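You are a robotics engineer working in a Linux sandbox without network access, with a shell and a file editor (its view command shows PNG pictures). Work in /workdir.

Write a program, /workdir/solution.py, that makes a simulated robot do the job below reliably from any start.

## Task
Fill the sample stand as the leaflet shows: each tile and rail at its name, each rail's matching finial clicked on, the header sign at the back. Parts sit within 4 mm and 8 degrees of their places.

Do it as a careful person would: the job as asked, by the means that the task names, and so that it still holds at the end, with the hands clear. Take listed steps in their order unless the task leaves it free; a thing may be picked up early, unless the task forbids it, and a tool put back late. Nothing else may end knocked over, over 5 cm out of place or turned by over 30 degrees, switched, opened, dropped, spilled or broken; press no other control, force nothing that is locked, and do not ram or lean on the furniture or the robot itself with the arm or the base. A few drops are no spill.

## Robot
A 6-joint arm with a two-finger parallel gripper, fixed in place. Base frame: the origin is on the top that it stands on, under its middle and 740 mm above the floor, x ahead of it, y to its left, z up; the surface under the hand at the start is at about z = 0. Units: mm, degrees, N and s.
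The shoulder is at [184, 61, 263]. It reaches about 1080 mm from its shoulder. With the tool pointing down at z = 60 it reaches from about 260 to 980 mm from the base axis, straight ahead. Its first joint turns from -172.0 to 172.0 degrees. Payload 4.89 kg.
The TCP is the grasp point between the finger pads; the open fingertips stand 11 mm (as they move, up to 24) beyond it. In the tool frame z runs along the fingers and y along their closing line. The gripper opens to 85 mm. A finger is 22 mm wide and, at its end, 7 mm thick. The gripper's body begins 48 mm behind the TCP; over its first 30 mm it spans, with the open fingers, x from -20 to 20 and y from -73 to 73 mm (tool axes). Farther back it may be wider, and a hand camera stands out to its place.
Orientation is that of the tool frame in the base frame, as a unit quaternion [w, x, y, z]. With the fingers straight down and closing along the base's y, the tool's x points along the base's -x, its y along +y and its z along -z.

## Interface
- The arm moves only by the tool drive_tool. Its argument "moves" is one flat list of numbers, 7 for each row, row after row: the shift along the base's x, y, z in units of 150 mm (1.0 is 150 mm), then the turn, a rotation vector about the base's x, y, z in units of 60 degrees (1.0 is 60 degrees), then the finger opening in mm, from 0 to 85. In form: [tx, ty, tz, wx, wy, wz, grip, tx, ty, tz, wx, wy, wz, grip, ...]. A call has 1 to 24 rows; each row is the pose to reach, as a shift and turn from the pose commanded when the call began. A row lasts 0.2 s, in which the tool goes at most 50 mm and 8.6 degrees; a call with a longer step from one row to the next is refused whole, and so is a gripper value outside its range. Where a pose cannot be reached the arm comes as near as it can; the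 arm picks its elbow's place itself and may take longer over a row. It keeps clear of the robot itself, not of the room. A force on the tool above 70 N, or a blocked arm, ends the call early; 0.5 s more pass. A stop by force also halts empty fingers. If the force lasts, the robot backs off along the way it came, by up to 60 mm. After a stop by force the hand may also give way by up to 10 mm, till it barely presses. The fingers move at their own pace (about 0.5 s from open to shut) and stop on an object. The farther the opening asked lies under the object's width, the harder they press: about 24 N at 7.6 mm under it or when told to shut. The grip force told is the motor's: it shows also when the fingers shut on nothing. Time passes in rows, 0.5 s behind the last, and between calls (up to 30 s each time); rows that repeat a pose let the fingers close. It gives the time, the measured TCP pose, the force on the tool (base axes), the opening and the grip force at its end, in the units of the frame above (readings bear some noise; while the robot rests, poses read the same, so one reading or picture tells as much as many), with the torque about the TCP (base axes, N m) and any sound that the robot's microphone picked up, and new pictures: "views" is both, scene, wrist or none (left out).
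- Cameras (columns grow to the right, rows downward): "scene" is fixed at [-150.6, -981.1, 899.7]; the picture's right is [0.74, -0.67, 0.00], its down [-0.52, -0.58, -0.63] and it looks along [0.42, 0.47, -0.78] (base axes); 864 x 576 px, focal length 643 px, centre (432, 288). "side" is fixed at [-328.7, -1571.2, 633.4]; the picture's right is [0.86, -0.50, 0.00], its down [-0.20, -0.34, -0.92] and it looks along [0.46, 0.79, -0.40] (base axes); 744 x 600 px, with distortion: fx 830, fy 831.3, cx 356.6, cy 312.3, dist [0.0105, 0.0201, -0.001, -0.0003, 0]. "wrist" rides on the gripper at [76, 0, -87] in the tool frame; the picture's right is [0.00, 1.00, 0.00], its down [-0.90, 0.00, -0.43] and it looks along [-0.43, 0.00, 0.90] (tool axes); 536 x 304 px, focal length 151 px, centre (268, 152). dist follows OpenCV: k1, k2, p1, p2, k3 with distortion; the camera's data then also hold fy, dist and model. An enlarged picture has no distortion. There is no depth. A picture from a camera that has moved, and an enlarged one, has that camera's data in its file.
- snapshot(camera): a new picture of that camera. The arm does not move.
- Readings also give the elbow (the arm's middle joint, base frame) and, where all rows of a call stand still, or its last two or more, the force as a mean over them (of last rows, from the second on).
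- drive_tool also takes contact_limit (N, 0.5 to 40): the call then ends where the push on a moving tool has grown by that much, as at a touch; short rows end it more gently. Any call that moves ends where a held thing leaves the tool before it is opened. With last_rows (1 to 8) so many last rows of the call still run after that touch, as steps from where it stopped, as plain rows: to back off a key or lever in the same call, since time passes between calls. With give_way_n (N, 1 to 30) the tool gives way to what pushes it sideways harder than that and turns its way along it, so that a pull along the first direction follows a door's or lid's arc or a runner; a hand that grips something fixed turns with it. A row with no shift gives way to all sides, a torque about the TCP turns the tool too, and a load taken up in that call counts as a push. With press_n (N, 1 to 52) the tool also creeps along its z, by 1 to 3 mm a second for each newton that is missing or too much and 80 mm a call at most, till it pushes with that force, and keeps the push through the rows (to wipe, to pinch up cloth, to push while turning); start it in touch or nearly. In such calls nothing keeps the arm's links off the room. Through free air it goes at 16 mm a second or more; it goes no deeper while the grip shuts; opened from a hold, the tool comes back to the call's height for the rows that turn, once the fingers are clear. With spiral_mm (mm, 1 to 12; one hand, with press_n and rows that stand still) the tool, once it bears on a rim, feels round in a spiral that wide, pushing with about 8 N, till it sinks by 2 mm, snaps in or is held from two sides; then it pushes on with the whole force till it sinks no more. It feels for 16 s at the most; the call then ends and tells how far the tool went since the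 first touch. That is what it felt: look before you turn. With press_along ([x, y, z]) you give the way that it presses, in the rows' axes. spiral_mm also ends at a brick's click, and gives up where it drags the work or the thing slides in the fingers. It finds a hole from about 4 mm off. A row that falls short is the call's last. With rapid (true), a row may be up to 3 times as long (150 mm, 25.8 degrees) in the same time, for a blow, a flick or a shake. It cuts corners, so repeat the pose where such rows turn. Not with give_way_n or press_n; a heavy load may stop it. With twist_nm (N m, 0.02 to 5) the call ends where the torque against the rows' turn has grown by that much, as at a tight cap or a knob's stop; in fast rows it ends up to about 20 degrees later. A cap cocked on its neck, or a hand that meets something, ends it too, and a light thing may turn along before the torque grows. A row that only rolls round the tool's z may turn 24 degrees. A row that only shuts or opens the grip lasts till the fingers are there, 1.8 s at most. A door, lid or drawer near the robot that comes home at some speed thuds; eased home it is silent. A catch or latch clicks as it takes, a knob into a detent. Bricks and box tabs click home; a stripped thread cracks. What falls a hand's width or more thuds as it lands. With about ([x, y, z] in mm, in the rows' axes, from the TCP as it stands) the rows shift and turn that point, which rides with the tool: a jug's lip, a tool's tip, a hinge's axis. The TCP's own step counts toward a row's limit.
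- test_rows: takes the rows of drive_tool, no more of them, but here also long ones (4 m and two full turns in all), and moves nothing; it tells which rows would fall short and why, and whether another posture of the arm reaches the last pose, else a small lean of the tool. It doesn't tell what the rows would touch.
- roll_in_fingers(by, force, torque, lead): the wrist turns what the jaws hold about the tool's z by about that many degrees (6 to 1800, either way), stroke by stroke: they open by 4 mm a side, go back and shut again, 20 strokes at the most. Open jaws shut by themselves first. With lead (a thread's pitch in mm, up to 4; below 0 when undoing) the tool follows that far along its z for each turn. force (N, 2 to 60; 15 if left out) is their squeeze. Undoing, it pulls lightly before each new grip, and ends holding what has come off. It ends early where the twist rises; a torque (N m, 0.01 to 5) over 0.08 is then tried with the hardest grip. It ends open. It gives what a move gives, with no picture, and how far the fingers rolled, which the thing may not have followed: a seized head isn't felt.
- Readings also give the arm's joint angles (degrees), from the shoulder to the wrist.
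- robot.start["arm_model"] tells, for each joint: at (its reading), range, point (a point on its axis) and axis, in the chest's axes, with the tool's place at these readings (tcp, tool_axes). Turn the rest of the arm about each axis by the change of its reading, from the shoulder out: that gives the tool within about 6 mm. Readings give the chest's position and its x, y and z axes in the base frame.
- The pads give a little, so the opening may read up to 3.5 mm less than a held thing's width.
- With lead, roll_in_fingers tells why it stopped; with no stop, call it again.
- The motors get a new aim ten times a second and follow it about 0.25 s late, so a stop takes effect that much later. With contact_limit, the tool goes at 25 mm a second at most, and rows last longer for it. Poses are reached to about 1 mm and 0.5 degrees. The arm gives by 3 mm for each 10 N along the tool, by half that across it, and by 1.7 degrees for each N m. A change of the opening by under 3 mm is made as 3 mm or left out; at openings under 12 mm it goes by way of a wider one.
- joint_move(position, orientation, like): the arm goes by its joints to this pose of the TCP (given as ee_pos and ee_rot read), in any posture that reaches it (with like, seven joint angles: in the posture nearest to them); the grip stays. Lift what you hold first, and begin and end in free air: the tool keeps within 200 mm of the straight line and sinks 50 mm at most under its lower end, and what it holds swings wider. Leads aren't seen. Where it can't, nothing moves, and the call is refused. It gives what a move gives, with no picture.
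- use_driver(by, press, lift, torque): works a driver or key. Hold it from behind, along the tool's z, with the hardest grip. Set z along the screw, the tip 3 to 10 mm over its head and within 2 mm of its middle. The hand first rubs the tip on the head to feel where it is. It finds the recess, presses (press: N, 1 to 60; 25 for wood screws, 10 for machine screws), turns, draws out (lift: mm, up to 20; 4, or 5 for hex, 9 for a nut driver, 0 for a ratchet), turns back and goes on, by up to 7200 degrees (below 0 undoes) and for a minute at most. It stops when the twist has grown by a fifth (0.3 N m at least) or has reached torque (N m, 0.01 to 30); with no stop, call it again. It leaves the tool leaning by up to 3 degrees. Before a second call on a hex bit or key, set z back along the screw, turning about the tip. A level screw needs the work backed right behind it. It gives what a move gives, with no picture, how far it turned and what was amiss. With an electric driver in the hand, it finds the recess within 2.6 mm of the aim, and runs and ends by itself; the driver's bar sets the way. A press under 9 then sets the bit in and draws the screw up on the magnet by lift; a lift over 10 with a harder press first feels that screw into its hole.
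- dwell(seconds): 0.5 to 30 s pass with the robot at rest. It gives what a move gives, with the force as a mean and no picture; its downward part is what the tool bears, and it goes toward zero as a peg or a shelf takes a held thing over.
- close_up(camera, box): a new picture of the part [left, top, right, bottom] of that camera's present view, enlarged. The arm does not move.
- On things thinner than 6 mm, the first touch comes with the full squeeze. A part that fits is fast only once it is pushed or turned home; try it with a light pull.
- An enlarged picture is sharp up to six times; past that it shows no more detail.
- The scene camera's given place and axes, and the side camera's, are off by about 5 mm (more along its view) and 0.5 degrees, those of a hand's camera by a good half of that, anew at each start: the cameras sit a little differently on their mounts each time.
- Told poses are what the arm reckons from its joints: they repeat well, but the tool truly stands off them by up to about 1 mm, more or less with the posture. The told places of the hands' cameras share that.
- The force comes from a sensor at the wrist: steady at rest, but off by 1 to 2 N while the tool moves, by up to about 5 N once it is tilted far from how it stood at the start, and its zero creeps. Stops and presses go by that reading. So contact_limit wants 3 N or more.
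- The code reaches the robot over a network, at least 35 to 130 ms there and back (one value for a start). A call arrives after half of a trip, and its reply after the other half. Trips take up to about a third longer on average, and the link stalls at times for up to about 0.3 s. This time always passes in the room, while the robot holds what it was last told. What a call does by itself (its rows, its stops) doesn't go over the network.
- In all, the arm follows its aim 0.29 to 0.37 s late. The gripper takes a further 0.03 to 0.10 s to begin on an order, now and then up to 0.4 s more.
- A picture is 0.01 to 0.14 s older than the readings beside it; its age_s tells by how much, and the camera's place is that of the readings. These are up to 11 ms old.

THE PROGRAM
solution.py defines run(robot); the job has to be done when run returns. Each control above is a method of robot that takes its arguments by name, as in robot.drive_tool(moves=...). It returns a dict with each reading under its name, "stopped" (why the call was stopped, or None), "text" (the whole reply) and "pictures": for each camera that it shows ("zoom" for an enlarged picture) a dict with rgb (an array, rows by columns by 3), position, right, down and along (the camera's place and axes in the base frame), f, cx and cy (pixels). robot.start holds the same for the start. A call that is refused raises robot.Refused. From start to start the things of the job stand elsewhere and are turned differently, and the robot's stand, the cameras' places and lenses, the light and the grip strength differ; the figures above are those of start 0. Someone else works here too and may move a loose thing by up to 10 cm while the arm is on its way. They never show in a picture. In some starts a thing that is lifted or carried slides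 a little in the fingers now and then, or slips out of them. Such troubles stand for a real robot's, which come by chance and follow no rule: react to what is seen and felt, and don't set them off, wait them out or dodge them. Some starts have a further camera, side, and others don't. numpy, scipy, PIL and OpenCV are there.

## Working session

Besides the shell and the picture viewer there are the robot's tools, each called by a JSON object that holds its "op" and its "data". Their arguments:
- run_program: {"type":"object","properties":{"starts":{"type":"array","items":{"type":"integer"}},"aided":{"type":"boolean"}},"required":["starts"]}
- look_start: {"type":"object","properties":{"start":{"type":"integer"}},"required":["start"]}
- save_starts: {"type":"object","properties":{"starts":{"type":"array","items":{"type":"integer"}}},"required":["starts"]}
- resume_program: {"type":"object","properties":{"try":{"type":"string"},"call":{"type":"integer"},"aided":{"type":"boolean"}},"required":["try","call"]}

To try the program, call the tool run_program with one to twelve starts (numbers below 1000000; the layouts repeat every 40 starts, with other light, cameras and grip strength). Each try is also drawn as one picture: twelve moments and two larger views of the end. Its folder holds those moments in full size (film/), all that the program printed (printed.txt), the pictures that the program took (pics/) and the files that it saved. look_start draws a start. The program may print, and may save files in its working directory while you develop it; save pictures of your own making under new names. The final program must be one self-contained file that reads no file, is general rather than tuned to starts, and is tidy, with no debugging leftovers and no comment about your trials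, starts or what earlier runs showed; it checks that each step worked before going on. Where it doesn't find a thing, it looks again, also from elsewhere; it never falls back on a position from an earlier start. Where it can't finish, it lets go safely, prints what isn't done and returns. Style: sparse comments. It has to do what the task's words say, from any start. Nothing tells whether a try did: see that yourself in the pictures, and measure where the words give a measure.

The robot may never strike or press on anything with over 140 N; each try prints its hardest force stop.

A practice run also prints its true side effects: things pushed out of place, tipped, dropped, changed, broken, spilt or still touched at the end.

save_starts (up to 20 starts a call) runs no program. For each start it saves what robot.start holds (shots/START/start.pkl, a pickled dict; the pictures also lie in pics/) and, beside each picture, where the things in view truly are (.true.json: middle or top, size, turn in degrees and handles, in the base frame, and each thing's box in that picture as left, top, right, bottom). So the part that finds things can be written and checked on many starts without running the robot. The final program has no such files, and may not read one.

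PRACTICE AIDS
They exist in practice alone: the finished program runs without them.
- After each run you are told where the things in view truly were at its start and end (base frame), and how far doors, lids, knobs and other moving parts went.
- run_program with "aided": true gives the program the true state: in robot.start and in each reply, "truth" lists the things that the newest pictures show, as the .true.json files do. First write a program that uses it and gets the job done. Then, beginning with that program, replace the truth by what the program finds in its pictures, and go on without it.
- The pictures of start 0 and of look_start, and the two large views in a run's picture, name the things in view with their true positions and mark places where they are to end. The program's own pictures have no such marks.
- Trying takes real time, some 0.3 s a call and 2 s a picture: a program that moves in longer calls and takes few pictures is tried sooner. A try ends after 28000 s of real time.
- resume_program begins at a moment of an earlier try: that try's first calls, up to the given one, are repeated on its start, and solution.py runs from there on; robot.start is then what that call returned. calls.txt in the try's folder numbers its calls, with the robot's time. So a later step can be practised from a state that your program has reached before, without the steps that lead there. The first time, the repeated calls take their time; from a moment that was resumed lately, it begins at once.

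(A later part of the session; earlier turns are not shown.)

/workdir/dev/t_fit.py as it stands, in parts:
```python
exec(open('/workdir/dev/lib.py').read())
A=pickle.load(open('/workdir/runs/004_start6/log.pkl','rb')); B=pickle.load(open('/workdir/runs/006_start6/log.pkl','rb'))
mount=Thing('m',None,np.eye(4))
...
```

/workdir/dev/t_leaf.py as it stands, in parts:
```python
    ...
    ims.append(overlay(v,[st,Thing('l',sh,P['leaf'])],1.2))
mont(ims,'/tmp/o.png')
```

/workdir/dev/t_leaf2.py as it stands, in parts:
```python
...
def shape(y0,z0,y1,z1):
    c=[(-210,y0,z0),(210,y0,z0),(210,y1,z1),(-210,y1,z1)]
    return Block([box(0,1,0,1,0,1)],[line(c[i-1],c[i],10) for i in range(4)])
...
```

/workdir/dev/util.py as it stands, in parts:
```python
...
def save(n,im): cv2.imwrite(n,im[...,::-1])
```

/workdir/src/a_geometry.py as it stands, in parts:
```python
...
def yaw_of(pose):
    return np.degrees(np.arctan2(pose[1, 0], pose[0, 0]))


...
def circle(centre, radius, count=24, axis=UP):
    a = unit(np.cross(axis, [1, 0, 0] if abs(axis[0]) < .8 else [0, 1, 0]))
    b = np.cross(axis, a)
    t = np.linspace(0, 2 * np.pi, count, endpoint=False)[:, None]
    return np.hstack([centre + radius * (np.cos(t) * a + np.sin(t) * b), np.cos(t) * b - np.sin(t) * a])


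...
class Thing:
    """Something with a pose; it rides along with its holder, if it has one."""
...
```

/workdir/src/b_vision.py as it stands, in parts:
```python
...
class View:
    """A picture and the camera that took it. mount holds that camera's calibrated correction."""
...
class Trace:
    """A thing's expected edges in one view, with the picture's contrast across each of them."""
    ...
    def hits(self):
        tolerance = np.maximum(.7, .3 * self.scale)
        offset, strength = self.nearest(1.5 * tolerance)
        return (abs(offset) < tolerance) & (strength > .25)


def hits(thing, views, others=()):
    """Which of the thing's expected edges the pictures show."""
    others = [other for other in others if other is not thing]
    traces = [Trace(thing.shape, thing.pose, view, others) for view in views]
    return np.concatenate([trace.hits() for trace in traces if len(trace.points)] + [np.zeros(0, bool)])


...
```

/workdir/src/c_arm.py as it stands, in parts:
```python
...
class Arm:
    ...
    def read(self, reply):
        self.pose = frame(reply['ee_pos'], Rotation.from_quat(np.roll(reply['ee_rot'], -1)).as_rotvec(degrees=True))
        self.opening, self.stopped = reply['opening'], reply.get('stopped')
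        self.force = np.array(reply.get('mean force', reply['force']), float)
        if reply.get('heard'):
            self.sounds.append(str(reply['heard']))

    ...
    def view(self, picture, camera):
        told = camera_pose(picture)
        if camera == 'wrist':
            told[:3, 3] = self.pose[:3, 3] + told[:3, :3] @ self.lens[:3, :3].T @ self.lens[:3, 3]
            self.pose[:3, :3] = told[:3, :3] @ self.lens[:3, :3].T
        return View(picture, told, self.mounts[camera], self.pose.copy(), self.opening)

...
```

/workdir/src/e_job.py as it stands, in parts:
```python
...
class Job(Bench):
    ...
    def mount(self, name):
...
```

```bash
cd /workdir; cut -c1-230 runs/009_start6/trace.txt | head -150
```

```text
[15]  fit locate stand v[4] 0.99 d[-0.01 -0.02  0.07] [ 0.04 -0.09 -0.03]
[15] located stand True [ 521.22 -299.42    1.  ] yaw -179.6 up [ 0.05 -0.01]
[20]  fit locate tile board v[7] 0.85 d[-0.28 -0.18  0.03] [-0.09  0.06 -0.03]
[20] located tile board True [ 820.28 -338.03    0.25] yaw -176.8 up [-0.12 -0.1 ]
[27]  fit locate rail board v[10] 0.81 d[-0.13  0.2   0.7 ] [-0.18  0.44  0.24]
[27] located rail board True [ 231.13 -320.9     1.65] yaw -179.5 up [-0.43 -0.06]
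[34]  fit locate leaflet v[13] 0.39 d[-0.89 -0.26  0.07] [ 0.03 -0.04 -0.04]
[34]  fit locate leaflet v[14] 0.28 d[-1.21 -0.76 -0.09] [-0.   -0.01  0.37]
[34]  fit locate leaflet v[15] 0.00 d[0. 0. 0.] [0. 0. 0.]
[45]  fit locate leaflet v[18] 0.00 d[ 0. -0.  0.] [ 0.  0. -0.]
[45]  fit locate leaflet v[19] 0.00 d[ 0. -0.  0.] [0. 0. 0.]
[45]  fit locate leaflet v[20] 0.00 d[ 0. -0.  0.] [ 0.  0. -0.]
[57]  fit locate leaflet v[23] 0.07 d[-0.48  1.3   0.11] [-0.   -0.01  0.41]
[57]  fit locate leaflet v[24] 0.00 d[-0. -0.  0.] [ 0.  0. -0.]
[57]  fit locate leaflet v[25] 0.00 d[0. 0. 0.] [ 0.  0. -0.]
[64]  fit locate leaflet v[28] 0.85 d[1.75 1.01 0.17] [-0.   -0.03  0.83]
[64] located leaflet True [ 253.54 -482.31    0.25] yaw -179.7 up [ 0.06 -0.  ]
[70]  fit calibrate stand v[29] 0.99 d[ 0.19 -0.26 -0.08] [ 0.02  0.01 -0.01]
[76]  fit calibrate stand v[30] 0.98 d[ 1.83 -0.3   0.39] [ 0.08  0.08 -0.04]
[85]  fit calibrate stand v[31] 0.98 d[-0.98  2.36 -0.25] [-0.12 -0.17  0.01]
[98]  fit calibrate stand v[32] 0.98 d[ 1.28 -0.57  0.13] [0.08 0.17 0.02]
[98]  fit calibrate stand v[29, 30, 31, 32] 0.98 d[-1.02 -0.7   0.01] [ 0.04 -0.    0.05] mount [-1.52  0.27  1.34] [ 0.02  0.08 -0.02]
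[98]  fit calibrate stand v[33] 0.99 d[-0.  0.  0.] [-0.  0. -0.] mount [4.58 3.47 3.4 ] [ 0.52 -0.45 -0.53]
[98] calibrated True [ 519.92 -299.96    0.01] yaw -179.6 up [0.   0.04] white [-0.06  0.19  0.15]
[108]  fit take_stock tile board v[34] 0.93 d[ 1.64  2.15 -0.67] [0.06 0.01 0.01]
[108]  fit <genexpr> tile v[34] 0.75 d[-0.27  0.02 -0.01] [ 0.1  -0.03 -0.1 ]
[108]  fit <genexpr> tile v[34] 0.84 d[-0.2   0.2   0.03] [ 0.1  -0.23 -0.02]
[108]  fit <genexpr> tile v[34] 0.84 d[-0.27  0.12  0.01] [-0.23  0.11  0.02]
[108]  fit <genexpr> tile v[34] 0.93 d[-0.02  0.25 -0.  ] [0.26 0.1  0.02]
[108]  fit <genexpr> tile v[34] 0.70 d[0.17 0.29 0.01] [0.02 0.15 0.04]
[108]  fit <genexpr> tile v[34] 0.68 d[-0.09  0.2  -0.01] [-0.15 -0.16  0.01]
[108]  fit <genexpr> header sign v[34] 0.94 d[-0.21  0.28  0.1 ] [-0.32 -0.07 -0.  ]
[108] named [('green tile', array([-48., -75.]), array([ 2.6 , -0.7 ,  0.37], dtype=float32)), ('yellow tile', array([-48., -15.]), array([2.55, 0.53, 1.4 ], dtype=float32)), ('red tile', array([-48.,  45.]), array([2.1 , 2.26, 0.
[113]  fit take_stock rail board v[35] 0.87 d[ 1.51 -0.98 -1.98] [ 0.02 -0.04  0.  ]
[113]  fit <genexpr> rail v[35] 0.80 d[-0.24  0.08  0.02] [ 0.   -0.39 -0.  ]
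[113]  fit <genexpr> rail v[35] 0.83 d[0.   0.18 0.  ] [-0.06 -0.49 -0.  ]
[113]  fit <genexpr> rail v[35] 0.90 d[0.24 0.19 0.01] [-0.2  -0.46  0.  ]
[113] named [('nickel rail', array([-55.,  50.]), array([2.57, 0.  , 0.01], dtype=float32)), ('brass rail', array([ 0., 50.]), array([2.27, 0.42, 1.29], dtype=float32)), ('copper rail', array([55., 50.]), array([2.22, 1.02, 0.67],
[119]  fit fetch header sign v[36] 0.87 d[ 0.29 -0.31  0.04] [ 0.13  0.27 -0.12]
[125] fetched header sign o 4.9 lean [ 0.3 -0.3  0. ] roll -42 -42.2
[130]  fit sight stand v[37] 0.94 d[ 0.36  0.19 -0.01] [-0.02  0.02  0.  ]
[130]  fit sight stand v[38] 0.97 d[-0. -0.  0.] [-0. -0. -0.] mount [4.71 3.4  3.83] [ 0.53 -0.45 -0.53]
[130]  fit sight header sign v[37, 38] 0.90 d[1.6  0.49 0.25] [ 0.33 -0.46  0.26]
[130] sight header sign in hand [ 1.6  -0.49 76.87] [-0.46  0.33] over seat [ 1.58  0.93 38.39] yaw 0.3 up [-0.67 -0.65]
[133]   stop: stopped in row 9: the force on the tool changed by as much as was asked; the commanded pose now lies on the ro [ 575.7 -360.   165.2] F [ 0.1 -0.2 -0.7] o 4.9
[134]  fit sight stand v[39] 0.94 d[-0.42  0.1   0.07] [-0.01  0.01  0.01]
[134]  fit sight stand v[40] 0.97 d[ 0.  0. -0.] [ 0.  0. -0.] mount [4.63 3.45 3.7 ] [ 0.52 -0.47 -0.54]
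[134]  fit sight header sign v[39, 40] 0.91 d[-0.34  0.02 -0.03] [-0.    0.04  0.05]
[134] sight header sign in hand [ 1.26 -0.51 76.91] [-0.42  0.33] over seat [-0.58 -0.53 38.47] yaw 0.3 up [ 0.14 -0.01]
[137]   stop: stopped in row 9: the force on the tool changed by as much as was asked; the commanded pose now lies on the ro [ 575.9 -359.9  165.5] F [-1.1 -0.9  0.4] o 4.9
[138]  fit sight stand v[41] 0.94 d[ 0.22  0.11 -0.04] [ 0.   -0.01 -0.  ]
[138]  fit sight stand v[42] 0.96 d[-0. -0.  0.] [-0. -0. -0.] mount [4.67 3.42 3.81] [ 0.53 -0.47 -0.53]
[138]  fit sight header sign v[41, 42] 0.88 d[0.07 0.02 0.14] [0.01 0.04 0.02]
[138] sight header sign in hand [ 1.33 -0.54 76.77] [-0.38  0.33] over seat [-0.22  0.05 37.86] yaw 0.3 up [ 0.12 -0.06]
[142]   stop: stopped in row 12: the force on the tool changed by as much as was asked; the commanded pose now lies on the r [ 575.9 -360.   150.8] F [-0.9 -0.2  1.2] o 4.9
[142] inserted header sign [ 0.13  0.12 -0.04] yaw -0.1 up [-0.05  0.03] lean [ 0.34 -0.34  0.  ] roll -47
[145]  fit is_seated header sign v[43] 0.93 d[-0.11  0.    0.7 ] [ 0.02 -0.56 -0.  ]
[145] seated header sign True [-0.11  0.    0.7 ] yaw -0.1 up [-0.56 -0.02]
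[149]  fit fetch yellow tile v[44] 0.94 d[0.03 0.2  0.1 ] [-0.09  0.01 -0.  ]
[155] fetched yellow tile o 8.0 lean [ 0.01  0.12 -0.  ] roll -34 -33.7
[161]  fit sight stand v[45] 0.88 d[-0.08 -0.55 -0.11] [ 0.03 -0.01  0.02]
[161]  fit sight stand v[46] 0.97 d[0. 0. 0.] [-0.  0. -0.] mount [4.89 3.67 3.64] [ 0.52 -0.46 -0.55]
[161]  fit sight yellow tile v[45, 46] 0.87 d[0.19 0.22 0.39] [0.11 0.27 0.21]
[161] sight yellow tile in hand [ 0.19 -0.22 75.79] [0.27 0.11] over seat [ 0.91  0.83 38.49] yaw 0.3 up [ 0.29 -0.05]
[164]   stop: stopped in row 12: the force on the tool changed by as much as was asked; the commanded pose now lies on the r [ 505.3 -303.6  110.1] F [-0.1  0.4  0.9] o 8.0
[164] inserted yellow tile [-0.25 -0.06  0.39] yaw 0.4 up [ 0.27 -0.07] lean [-0.  0.  0.] roll -49
[167]  fit is_seated yellow tile v[47] 0.94 d[0.04 0.   0.55] [-0.05 -0.01  0.04]
[167] seated yellow tile True [0.04 0.   0.55] yaw 0.4 up [-0.01  0.05]
[171]  fit fetch black tile v[48] 0.91 d[-1.57 -0.13  0.47] [ 0.12 -0.23  0.1 ]
[177] fetched black tile o 8.0 lean [ 0.05  0.26 -0.  ] roll -41 -41.4
[182]  fit sight stand v[49] 0.86 d[-0.23  0.34 -0.04] [-0.    0.01 -0.01]
[182]  fit sight stand v[50] 0.95 d[ 0.  0. -0.] [-0.  0.  0.] mount [4.83 3.73 3.57] [ 0.53 -0.47 -0.54]
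[182]  fit sight black tile v[49, 50] 0.83 d[ 2.05 -0.12  0.5 ] [0.03 0.4  0.44]
[182] sight black tile in hand [ 2.05  0.12 75.68] [0.4  0.03] over seat [ 2.41 -0.53 39.03] yaw 0.3 up [0.17 0.08]
[186]   stop: stopped in row 12: the force on the tool changed by as much as was asked; the commanded pose now lies on the r [ 577.7 -303.8  110.2] F [-0.1 -0.2  0.5] o 8.0
[186] inserted black tile [-0.11 -0.04  0.64] yaw 0.4 up [0.04 0.01] lean [-0.    0.34  0.  ] roll -44
[188]  fit is_seated black tile v[51] 0.93 d[ 0.04 -0.16 -0.09] [-0.19 -0.6   0.08]
[188] seated black tile True [ 0.04 -0.16 -0.09] yaw 0.5 up [-0.6   0.18]
[192]  fit fetch green tile v[52] 0.93 d[-0.62  1.14  0.05] [ 0.2  -0.1   0.17]
[198] fetched green tile o 8.0 lean [-0.25 -0.12  0.  ] roll -30 -30.4
[202]  fit sight stand v[53] 0.85 d[-0.05  0.47 -0.06] [ 0.02 -0.01  0.  ]
[202]  fit sight stand v[54] 0.98 d[ 0.  0. -0.] [-0.  0. -0.] mount [4.83 3.83 3.35] [ 0.54 -0.5  -0.53]
[202]  fit sight green tile v[53, 54] 0.81 d[0.71 0.26 0.64] [ 0.06 -0.33  0.34]
[202] sight green tile in hand [ 0.71 -0.26 75.54] [-0.33  0.06] over seat [ 0.87  0.19 38.73] yaw 0.3 up [-0.29  0.01]
[205]   stop: stopped in row 12: the force on the tool changed by as much as was asked; the commanded pose now lies on the r [ 645.5 -303.3  109.7] F [ 0.1 -0.1  1.1] o 8.0
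[205] inserted green tile [ 0.2  -0.14  0.33] yaw -0.2 up [-0.22  0.  ] lean [-0.   -0.11  0.  ] roll -39
[208]  fit is_seated green tile v[55] 0.94 d[-0.05 -0.01 -0.35] [ 0.17 -0.49  0.1 ]
[208] seated green tile True [-0.05 -0.01 -0.35] yaw -0.1 up [-0.49 -0.17]
[212]  fit fetch cream tile v[56] 0.94 d[-0.71 -0.29  0.36] [-0.21 -0.11 -0.  ]
[218] fetched cream tile o 8.0 lean [-0.05 -0.09  0.  ] roll -34 -34.4
[223]  fit sight stand v[57] 0.74 d[-0.12 -0.59  0.23] [-0.01  0.01  0.11]
[223]  fit sight stand v[58] 0.97 d[-0.  0.  0.] [-0.  0. -0.] mount [5.23 4.08 3.52] [ 0.54 -0.5  -0.61]
[223]  fit sight cream tile v[57, 58] 0.90 d[0.57 0.09 0.35] [-0.08 -0.06  0.14]
[223] sight cream tile in hand [ 0.57 -0.09 75.83] [-0.06 -0.08] over seat [ 1.28  0.69 38.47] yaw -0.0 up [-0.33  0.01]
[226]   stop: stopped in row 12: the force on the tool changed by as much as was asked; the commanded pose now lies on the r [ 505.4 -248.8   86.4] F [0.4 0.1 0.8] o 8.0
[226] inserted cream tile [ 0.25 -0.12  0.57] yaw -0.1 up [-0.3  0. ] lean [-0.12  0.23  0.  ] roll -45
[229]  fit is_seated cream tile v[59] 0.94 d[0.07 0.05 0.9 ] [0.04 0.41 0.13]
[229] seated cream tile True [0.07 0.05 0.9 ] yaw -0.0 up [ 0.41 -0.04]
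[235]  fit fetch red tile v[60] 0.94 d[-0.31  0.24 -0.03] [ 0.22 -0.05  0.13]
[240] fetched red tile o 8.0 lean [ 0.12 -0.15  0.  ] roll -37 -37.7
[246]  fit sight stand v[61] 0.79 d[-0.04  0.3   0.07] [-0.    0.01 -0.08]
[246]  fit sight stand v[62] 0.96 d[ 0.  0. -0.] [-0.  0.  0.] mount [5.05 4.15 3.2 ] [ 0.56 -0.5  -0.55]
[246]  fit sight red tile v[61, 62] 0.78 d[0.81 0.18 0.85] [-0.04 -0.18  0.28]
[246] sight red tile in hand [ 0.81 -0.18 75.33] [-0.18 -0.04] over seat [ 0.95 -0.2  38.58] yaw 0.6 up [-0.17  0.23]
[250]   stop: stopped in row 12: the force on the tool changed by as much as was asked; the commanded pose now lies on the r [ 575.8 -248.9   86. ] F [-0.4 -0.2  0.7] o 8.0
[250] inserted red tile [-0.55  0.63  0.58] yaw 0.2 up [ 0.15 -0.27] lean [-0.34 -0.34  0.  ] roll -40
[252]  fit is_seated red tile v[63] 0.93 d[0.06 0.24 0.35] [-0.25 -0.19  0.17]
[252] seated red tile True [0.06 0.24 0.35] yaw 0.4 up [-0.19  0.25]
[256]  fit fetch blue tile v[64] 0.94 d[-1.77 -0.22  0.32] [ 0.03 -0.2   0.11]
[262] fetched blue tile o 8.0 lean [-0.01  0.    0.  ] roll -38 -37.9
[266]  fit sight stand v[65] 0.73 d[0.06 0.53 0.17] [-0.01  0.02 -0.05]
[266]  fit sight stand v[66] 0.92 d[ 0. -0. -0.] [-0.  0.  0.] mount [4.83 4.06 3.03] [ 0.58 -0.51 -0.49]
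[266]  fit sight blue tile v[65, 66] 0.81 d[2.23 0.17 0.36] [ 0.04 -0.18  0.5 ]
[266] sight blue tile in hand [ 2.23 -0.17 75.82] [-0.17  0.04] over seat [ 2.49 -0.16 38.03] yaw 0.6 up [-0.16 -0.15]
[270]   stop: stopped in row 12: the force on the tool changed by as much as was asked; the commanded pose now lies on the r [ 647.  -248.4   86.1] F [-0.6  0.   0.8] o 8.0
[270] inserted blue tile [ 0.09 -0.3  -0.07] yaw 0.1 up [-0.22 -0.13] lean [-0.11 -0.    0.  ] roll -35
[272]  fit is_seated blue tile v[67] 0.94 d[-0.06 -0.27 -0.53] [ 0.29 -0.77  0.02]
[272] seated blue tile True [-0.05 -0.27 -0.53] yaw 0.1 up [-0.77 -0.29]
[278]  fit fetch nickel rail v[68] 0.94 d[0.53 0.21 0.07] [-0.11 -0.1   0.  ]
[284] fetched nickel rail o 19.8 lean [ 0.12  0.03 -0.  ] roll -2 -2.3
[287]  fit sight stand v[69] 0.85 d[ 0.5  -1.48 -0.13] [ 0.02 -0.01 -0.06]
[287]  fit sight stand v[70] 0.95 d[-0.  0. -0.] [ 0. -0.  0.] mount [5.16 3.96 2.97] [ 0.54 -0.44 -0.46]
[287]  fit sight nickel rail v[69, 70] 0.73 d[ 0.13 -0.03  0.88] [ 0.55  0.1  -0.  ]
[287] sight nickel rail in hand [ 0.07 -0.12 79.15] [0.56 0.04] over seat [-0.17  1.46 47.02] yaw 14.8 up [-0.01 -0.48]
[291]   stop: stopped in row 14: the force on the tool changed by as much as was asked; the commanded pose now lies on the r [ 405.  -354.6   90.3] F [0.2 0.  1.4] o 19.8
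[291] inserted nickel rail [ 0.24 -0.21  1.02] yaw 14.8 up [0.14 0.11] lean [ 0.57  0.07 -0.  ] roll -2
[294]  fit is_seated nickel rail v[71] 0.94 d[-0.01 -0.06  0.22] [0.18 0.01 0.  ]
[294] seated nickel rail True [ 0.   -0.06  0.22] yaw 14.8 up [ 0.06 -0.17]
[298]  fit fetch copper rail v[72] 0.95 d[ 0.14 -0.23  0.16] [ 0.23 -0.   -0.  ]
[304] fetched copper rail o 20.1 lean [ 0.13  0.07 -0.  ] roll -3 -3.6
[310]  fit sight stand v[73] 0.86 d[-0.35 -0.3  -0.11] [ 0.01 -0.02  0.1 ]
[310]  fit sight stand v[74] 0.92 d[-0.  0.  0.] [-0.  0. -0.] mount [5.39 4.19 3.16] [ 0.53 -0.46 -0.52]
[310]  fit sight copper rail v[73, 74] 0.73 d[ 0.14 -0.61  1.51] [ 0.5  -0.11 -0.  ]
[310] sight copper rail in hand [ 0.61 -0.14 78.51] [0.5  0.11] over seat [ 0.4  -0.68 47.58] yaw 29.6 up [ 0.03 -0.47]
[314]   stop: stopped in row 14: the force on the tool changed by as much as was asked; the commanded pose now lies on the r [ 406.  -301.    89.5] F [-0.4  0.5  1.5] o 20.1
[314] inserted copper rail [-0.88  0.31  0.98] yaw 30.1 up [ 0.41 -0.19] lean [ 0.24 -0.27  0.  ] roll 1
[316]  fit is_seated copper rail v[75] 0.94 d[-0.16  0.1   0.28] [-0.25 -0.06 -0.  ]
[316] seated copper rail True [-0.19  0.    0.28] yaw 30.1 up [-0.18  0.19]
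[320]  fit fetch brass rail v[76] 0.94 d[ 0.46 -0.04  0.11] [0.11 0.04 0.  ]
[326] fetched brass rail o 20.1 lean [ 0.08  0.06 -0.  ] roll 5 5.2
[329]  fit sight stand v[77] 0.93 d[-0.14  0.21 -0.15] [0.01 0.01 0.02]
[329]  fit sight stand v[78] 0.91 d[-0.  0.  0.] [-0. -0. -0.] mount [5.57 4.29 3.24] [ 0.53 -0.48 -0.53]
[329]  fit sight brass rail v[77, 78] 0.72 d[-0.26  0.14  0.79] [0.54 0.31 0.  ]
[329] sight brass rail in hand [-0.14  0.26 79.24] [ 0.54 -0.31] over seat [ 0.45 -0.06 46.38] yaw 29.9 up [ 0.53 -0.29]
[333]   stop: stopped in row 14: the force on the tool changed by as much as was asked; the commanded pose now lies on the r [ 405.3 -247.    90.2] F [-0.1  0.6  0.5] o 20.1
[333] inserted brass rail [-0.34  0.38  1.18] yaw 29.8 up [0.18 0.08] lean [ 0.33  0.34 -0.  ] roll 6
[336]  fit is_seated brass rail v[79] 0.91 d[-0.12  0.07  0.48] [-0.16 -0.04 -0.  ]
[336] seated brass rail True [-0.14  0.    0.48] yaw 29.8 up [-0.11  0.12]
[347] scan 
     0.35 0.28 [ 2.4   0.02 -0.04] [ 175.76 -368.65   43.16] 
```

```bash
cd /workdir; cut -c1-200 runs/009_start6/trace.txt | sed -n '149,185p'; grep named runs/009_start6/trace.txt; cat > dev/lib.py <<'EOF'
import sys,pickle,json,glob,time
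exec(''.join(open(f).read() for f in sorted(glob.glob('/workdir/src/*.py'))))
from PIL import Image
np.set_printoptions(precision=2,suppress=True,linewidth=160)
def overlay(view,things,scale=2,others=(),label=''):
    im=cv2.resize(np.clip(view.rgb,0,255).astype(np.uint8),None,fx=scale,fy=scale,interpolation=cv2.INTER_CUBIC)
    for t in things:
        tr=Trace(t.shape,t.pose,view,[o for o in others if o is not t and o.name!=t.name])
        if not len(tr.points): continue
        for p,h in zip(tr.pixels,tr.hits()):
            cv2.circle(im,tuple(int(v) for v in np.rint(((p+.5)*scale-.5)*16)),14,(0,255,0) if h else (255,0,0),-1,cv2.LINE_AA,4)
    cv2.putText(im,str(label),(5,18),0,.6,(255,255,0),2)
    return im
def mont(ims,name='/tmp/o.png',cols=2):
    H=max(i.shape[0] for i in ims);W=max(i.shape[1] for i in ims)
    M=np.zeros((H*((len(ims)+cols-1)//cols),W*cols,3),np.uint8)
    for k,i in enumerate(ims): M[(k//cols)*H:(k//cols)*H+i.shape[0],(k%cols)*W:(k%cols)*W+i.shape[1]]=i
    Image.fromarray(M).save(name)
def desc(p): return f'{p[:3,3]} yaw {yaw_of(p):.2f} up {np.degrees(p[:2,2])}'
def load(run):
    return pickle.load(open(glob.glob(f'/workdir/runs/{int(run):03d}_*')[0]+'/log.pkl','rb'))
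def getview(e):
    return View(dict(e['picture'],rgb=cv2.imdecode(e['jpg'],1)),e['told'],Thing(e['camera'],None,e['mount'].copy()),e['tool'],e['opening'])
def getthings(e): return [Thing(n,globals()[s],p) for n,s,p in e['things']]
EOF
cat > dev/show.py <<'EOF'
exec(open('/workdir/dev/lib.py').read())
L=load(sys.argv[1]); ims=[]; width=int(sys.argv[2])
for i in map(int,sys.argv[3:]):
    e=L[i]; v=getview(e); fits={n:Thing(n,globals()[s],p) for n,s,p,m in e['fits']}
    if e['fits']: v.mount.pose=e['fits'][-1][3]
    others=[fits.get(t.name,t) for t in getthings(e)]
    ims.append(overlay(v,fits.values(),min(width/v.size[0],width*.6/v.size[1]),others,f"{i} {e['who']}"))
mont(ims,cols=max(1,1700//width))
EOF
python3 dev/show.py 9 800 2 11 80 81 48 28
```

```text
[347] scan 
     0.35 0.28 [ 2.4   0.02 -0.04] [ 175.76 -368.65   43.16] 
     0.35 0.28 [ 2.44  0.02 -0.05] [ 228.79 -367.88   43.89] 
     0.35 0.30 [ 2.44  0.03 -0.04] [ 283.17 -368.12   43.2 ] 
     0.29 0.81 [2.53 1.22 0.93] [ 301.35 -235.62   26.43] 
     0.27 0.67 [2.96 0.31 0.38] [ 367.36 -496.16   54.44] 
     0.24 0.54 [2.57 0.62 1.63] [ 174.37 -274.78   23.98]
[353]  fit examine ball v[82] 0.19 d[-2.9  -2.14 -1.99] [ 0. -0.  0.]
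[353] examine None
[357]  fit examine ball v[83] 0.17 d[-1.54 -3.64 -1.25] [ 0. -0.  0.]
[357] examine None
[360]  fit examine ball v[84] 0.17 d[-0.49 -2.85 -1.5 ] [ 0. -0.  0.]
[360] examine None
[364]  fit examine ball v[85] 0.21 d[-4.37  1.05 -1.19] [ 0.  0. -0.]
[364] examine None
[380] scan 
     0.35 0.27 [ 2.37  0.02 -0.04] [ 175.62 -368.44   43.46] 
     0.35 0.29 [ 2.39  0.03 -0.05] [ 283.2  -368.08   43.01] 
     0.33 0.28 [ 2.39  0.02 -0.05] [ 229.68 -368.33   43.02] 
     0.27 0.60 [2.89 0.3  0.37] [ 270.04 -497.37   56.7 ] 
     0.26 0.71 [2.94 0.31 0.38] [ 365.5  -497.54   57.94] 
     0.24 0.58 [2.64 0.58 0.79] [ 172.11 -505.22   65.35]
[386]  fit examine ball v[88] 0.17 d[-2.59 -2.76 -1.85] [-0. -0.  0.]
[386] examine None
[389]  fit examine ball v[89] 0.17 d[-0.62 -3.06 -1.06] [ 0. -0.  0.]
[389] examine None
[393]  fit examine ball v[90] 0.19 d[-1.64 -2.5  -2.17] [0. 0. 0.]
[393] examine None
[397]  fit examine ball v[91] 0.15 d[1.04 0.27 1.38] [ 0. -0. -0.]
[397] examine None
[402]  fit examine ball v[92] 0.29 d[-1.07  1.17 -1.36] [0. 0. 0.]
[402] examine None
nickel finial: the nickel finial is not to be found
[415] scan 
     0.35 0.29 [ 2.39  0.03 -0.04] [ 283.1  -368.18   43.16] 
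     0.34 0.29 [ 2.39  0.03 -0.05] [ 228.87 -368.05   44.19] 
     0.34 0.30 [ 2.36  0.02 -0.05] [ 175.96 -368.79   43.5 ] 
[108] named [('green tile', array([-48., -75.]), array([ 2.6 , -0.7 ,  0.37], dtype=float32)), ('yellow tile', array([-48., -15.]), array([2.55, 0.53, 1.4 ], dtype=float32)), ('red tile', array([-48.,  45.]), array([2.1 , 2.26, 0.14], dtype=float32)), ('cream tile', array([ 48., -75.]), array([3.01, 0.16, 0.29], dtype=float32)), ('blue tile', array([ 48., -15.]), array([ 2.39, -0.42, -0.43], dtype=float32)), ('black tile', array([48., 45.]), array([ 1.74,  0.13, -0.01], dtype=float32))]
[113] named [('nickel rail', array([-55.,  50.]), array([2.57, 0.  , 0.01], dtype=float32)), ('brass rail', array([ 0., 50.]), array([2.27, 0.42, 1.29], dtype=float32)), ('copper rail', array([55., 50.]), array([2.22, 1.02, 0.67], dtype=float32))]
```

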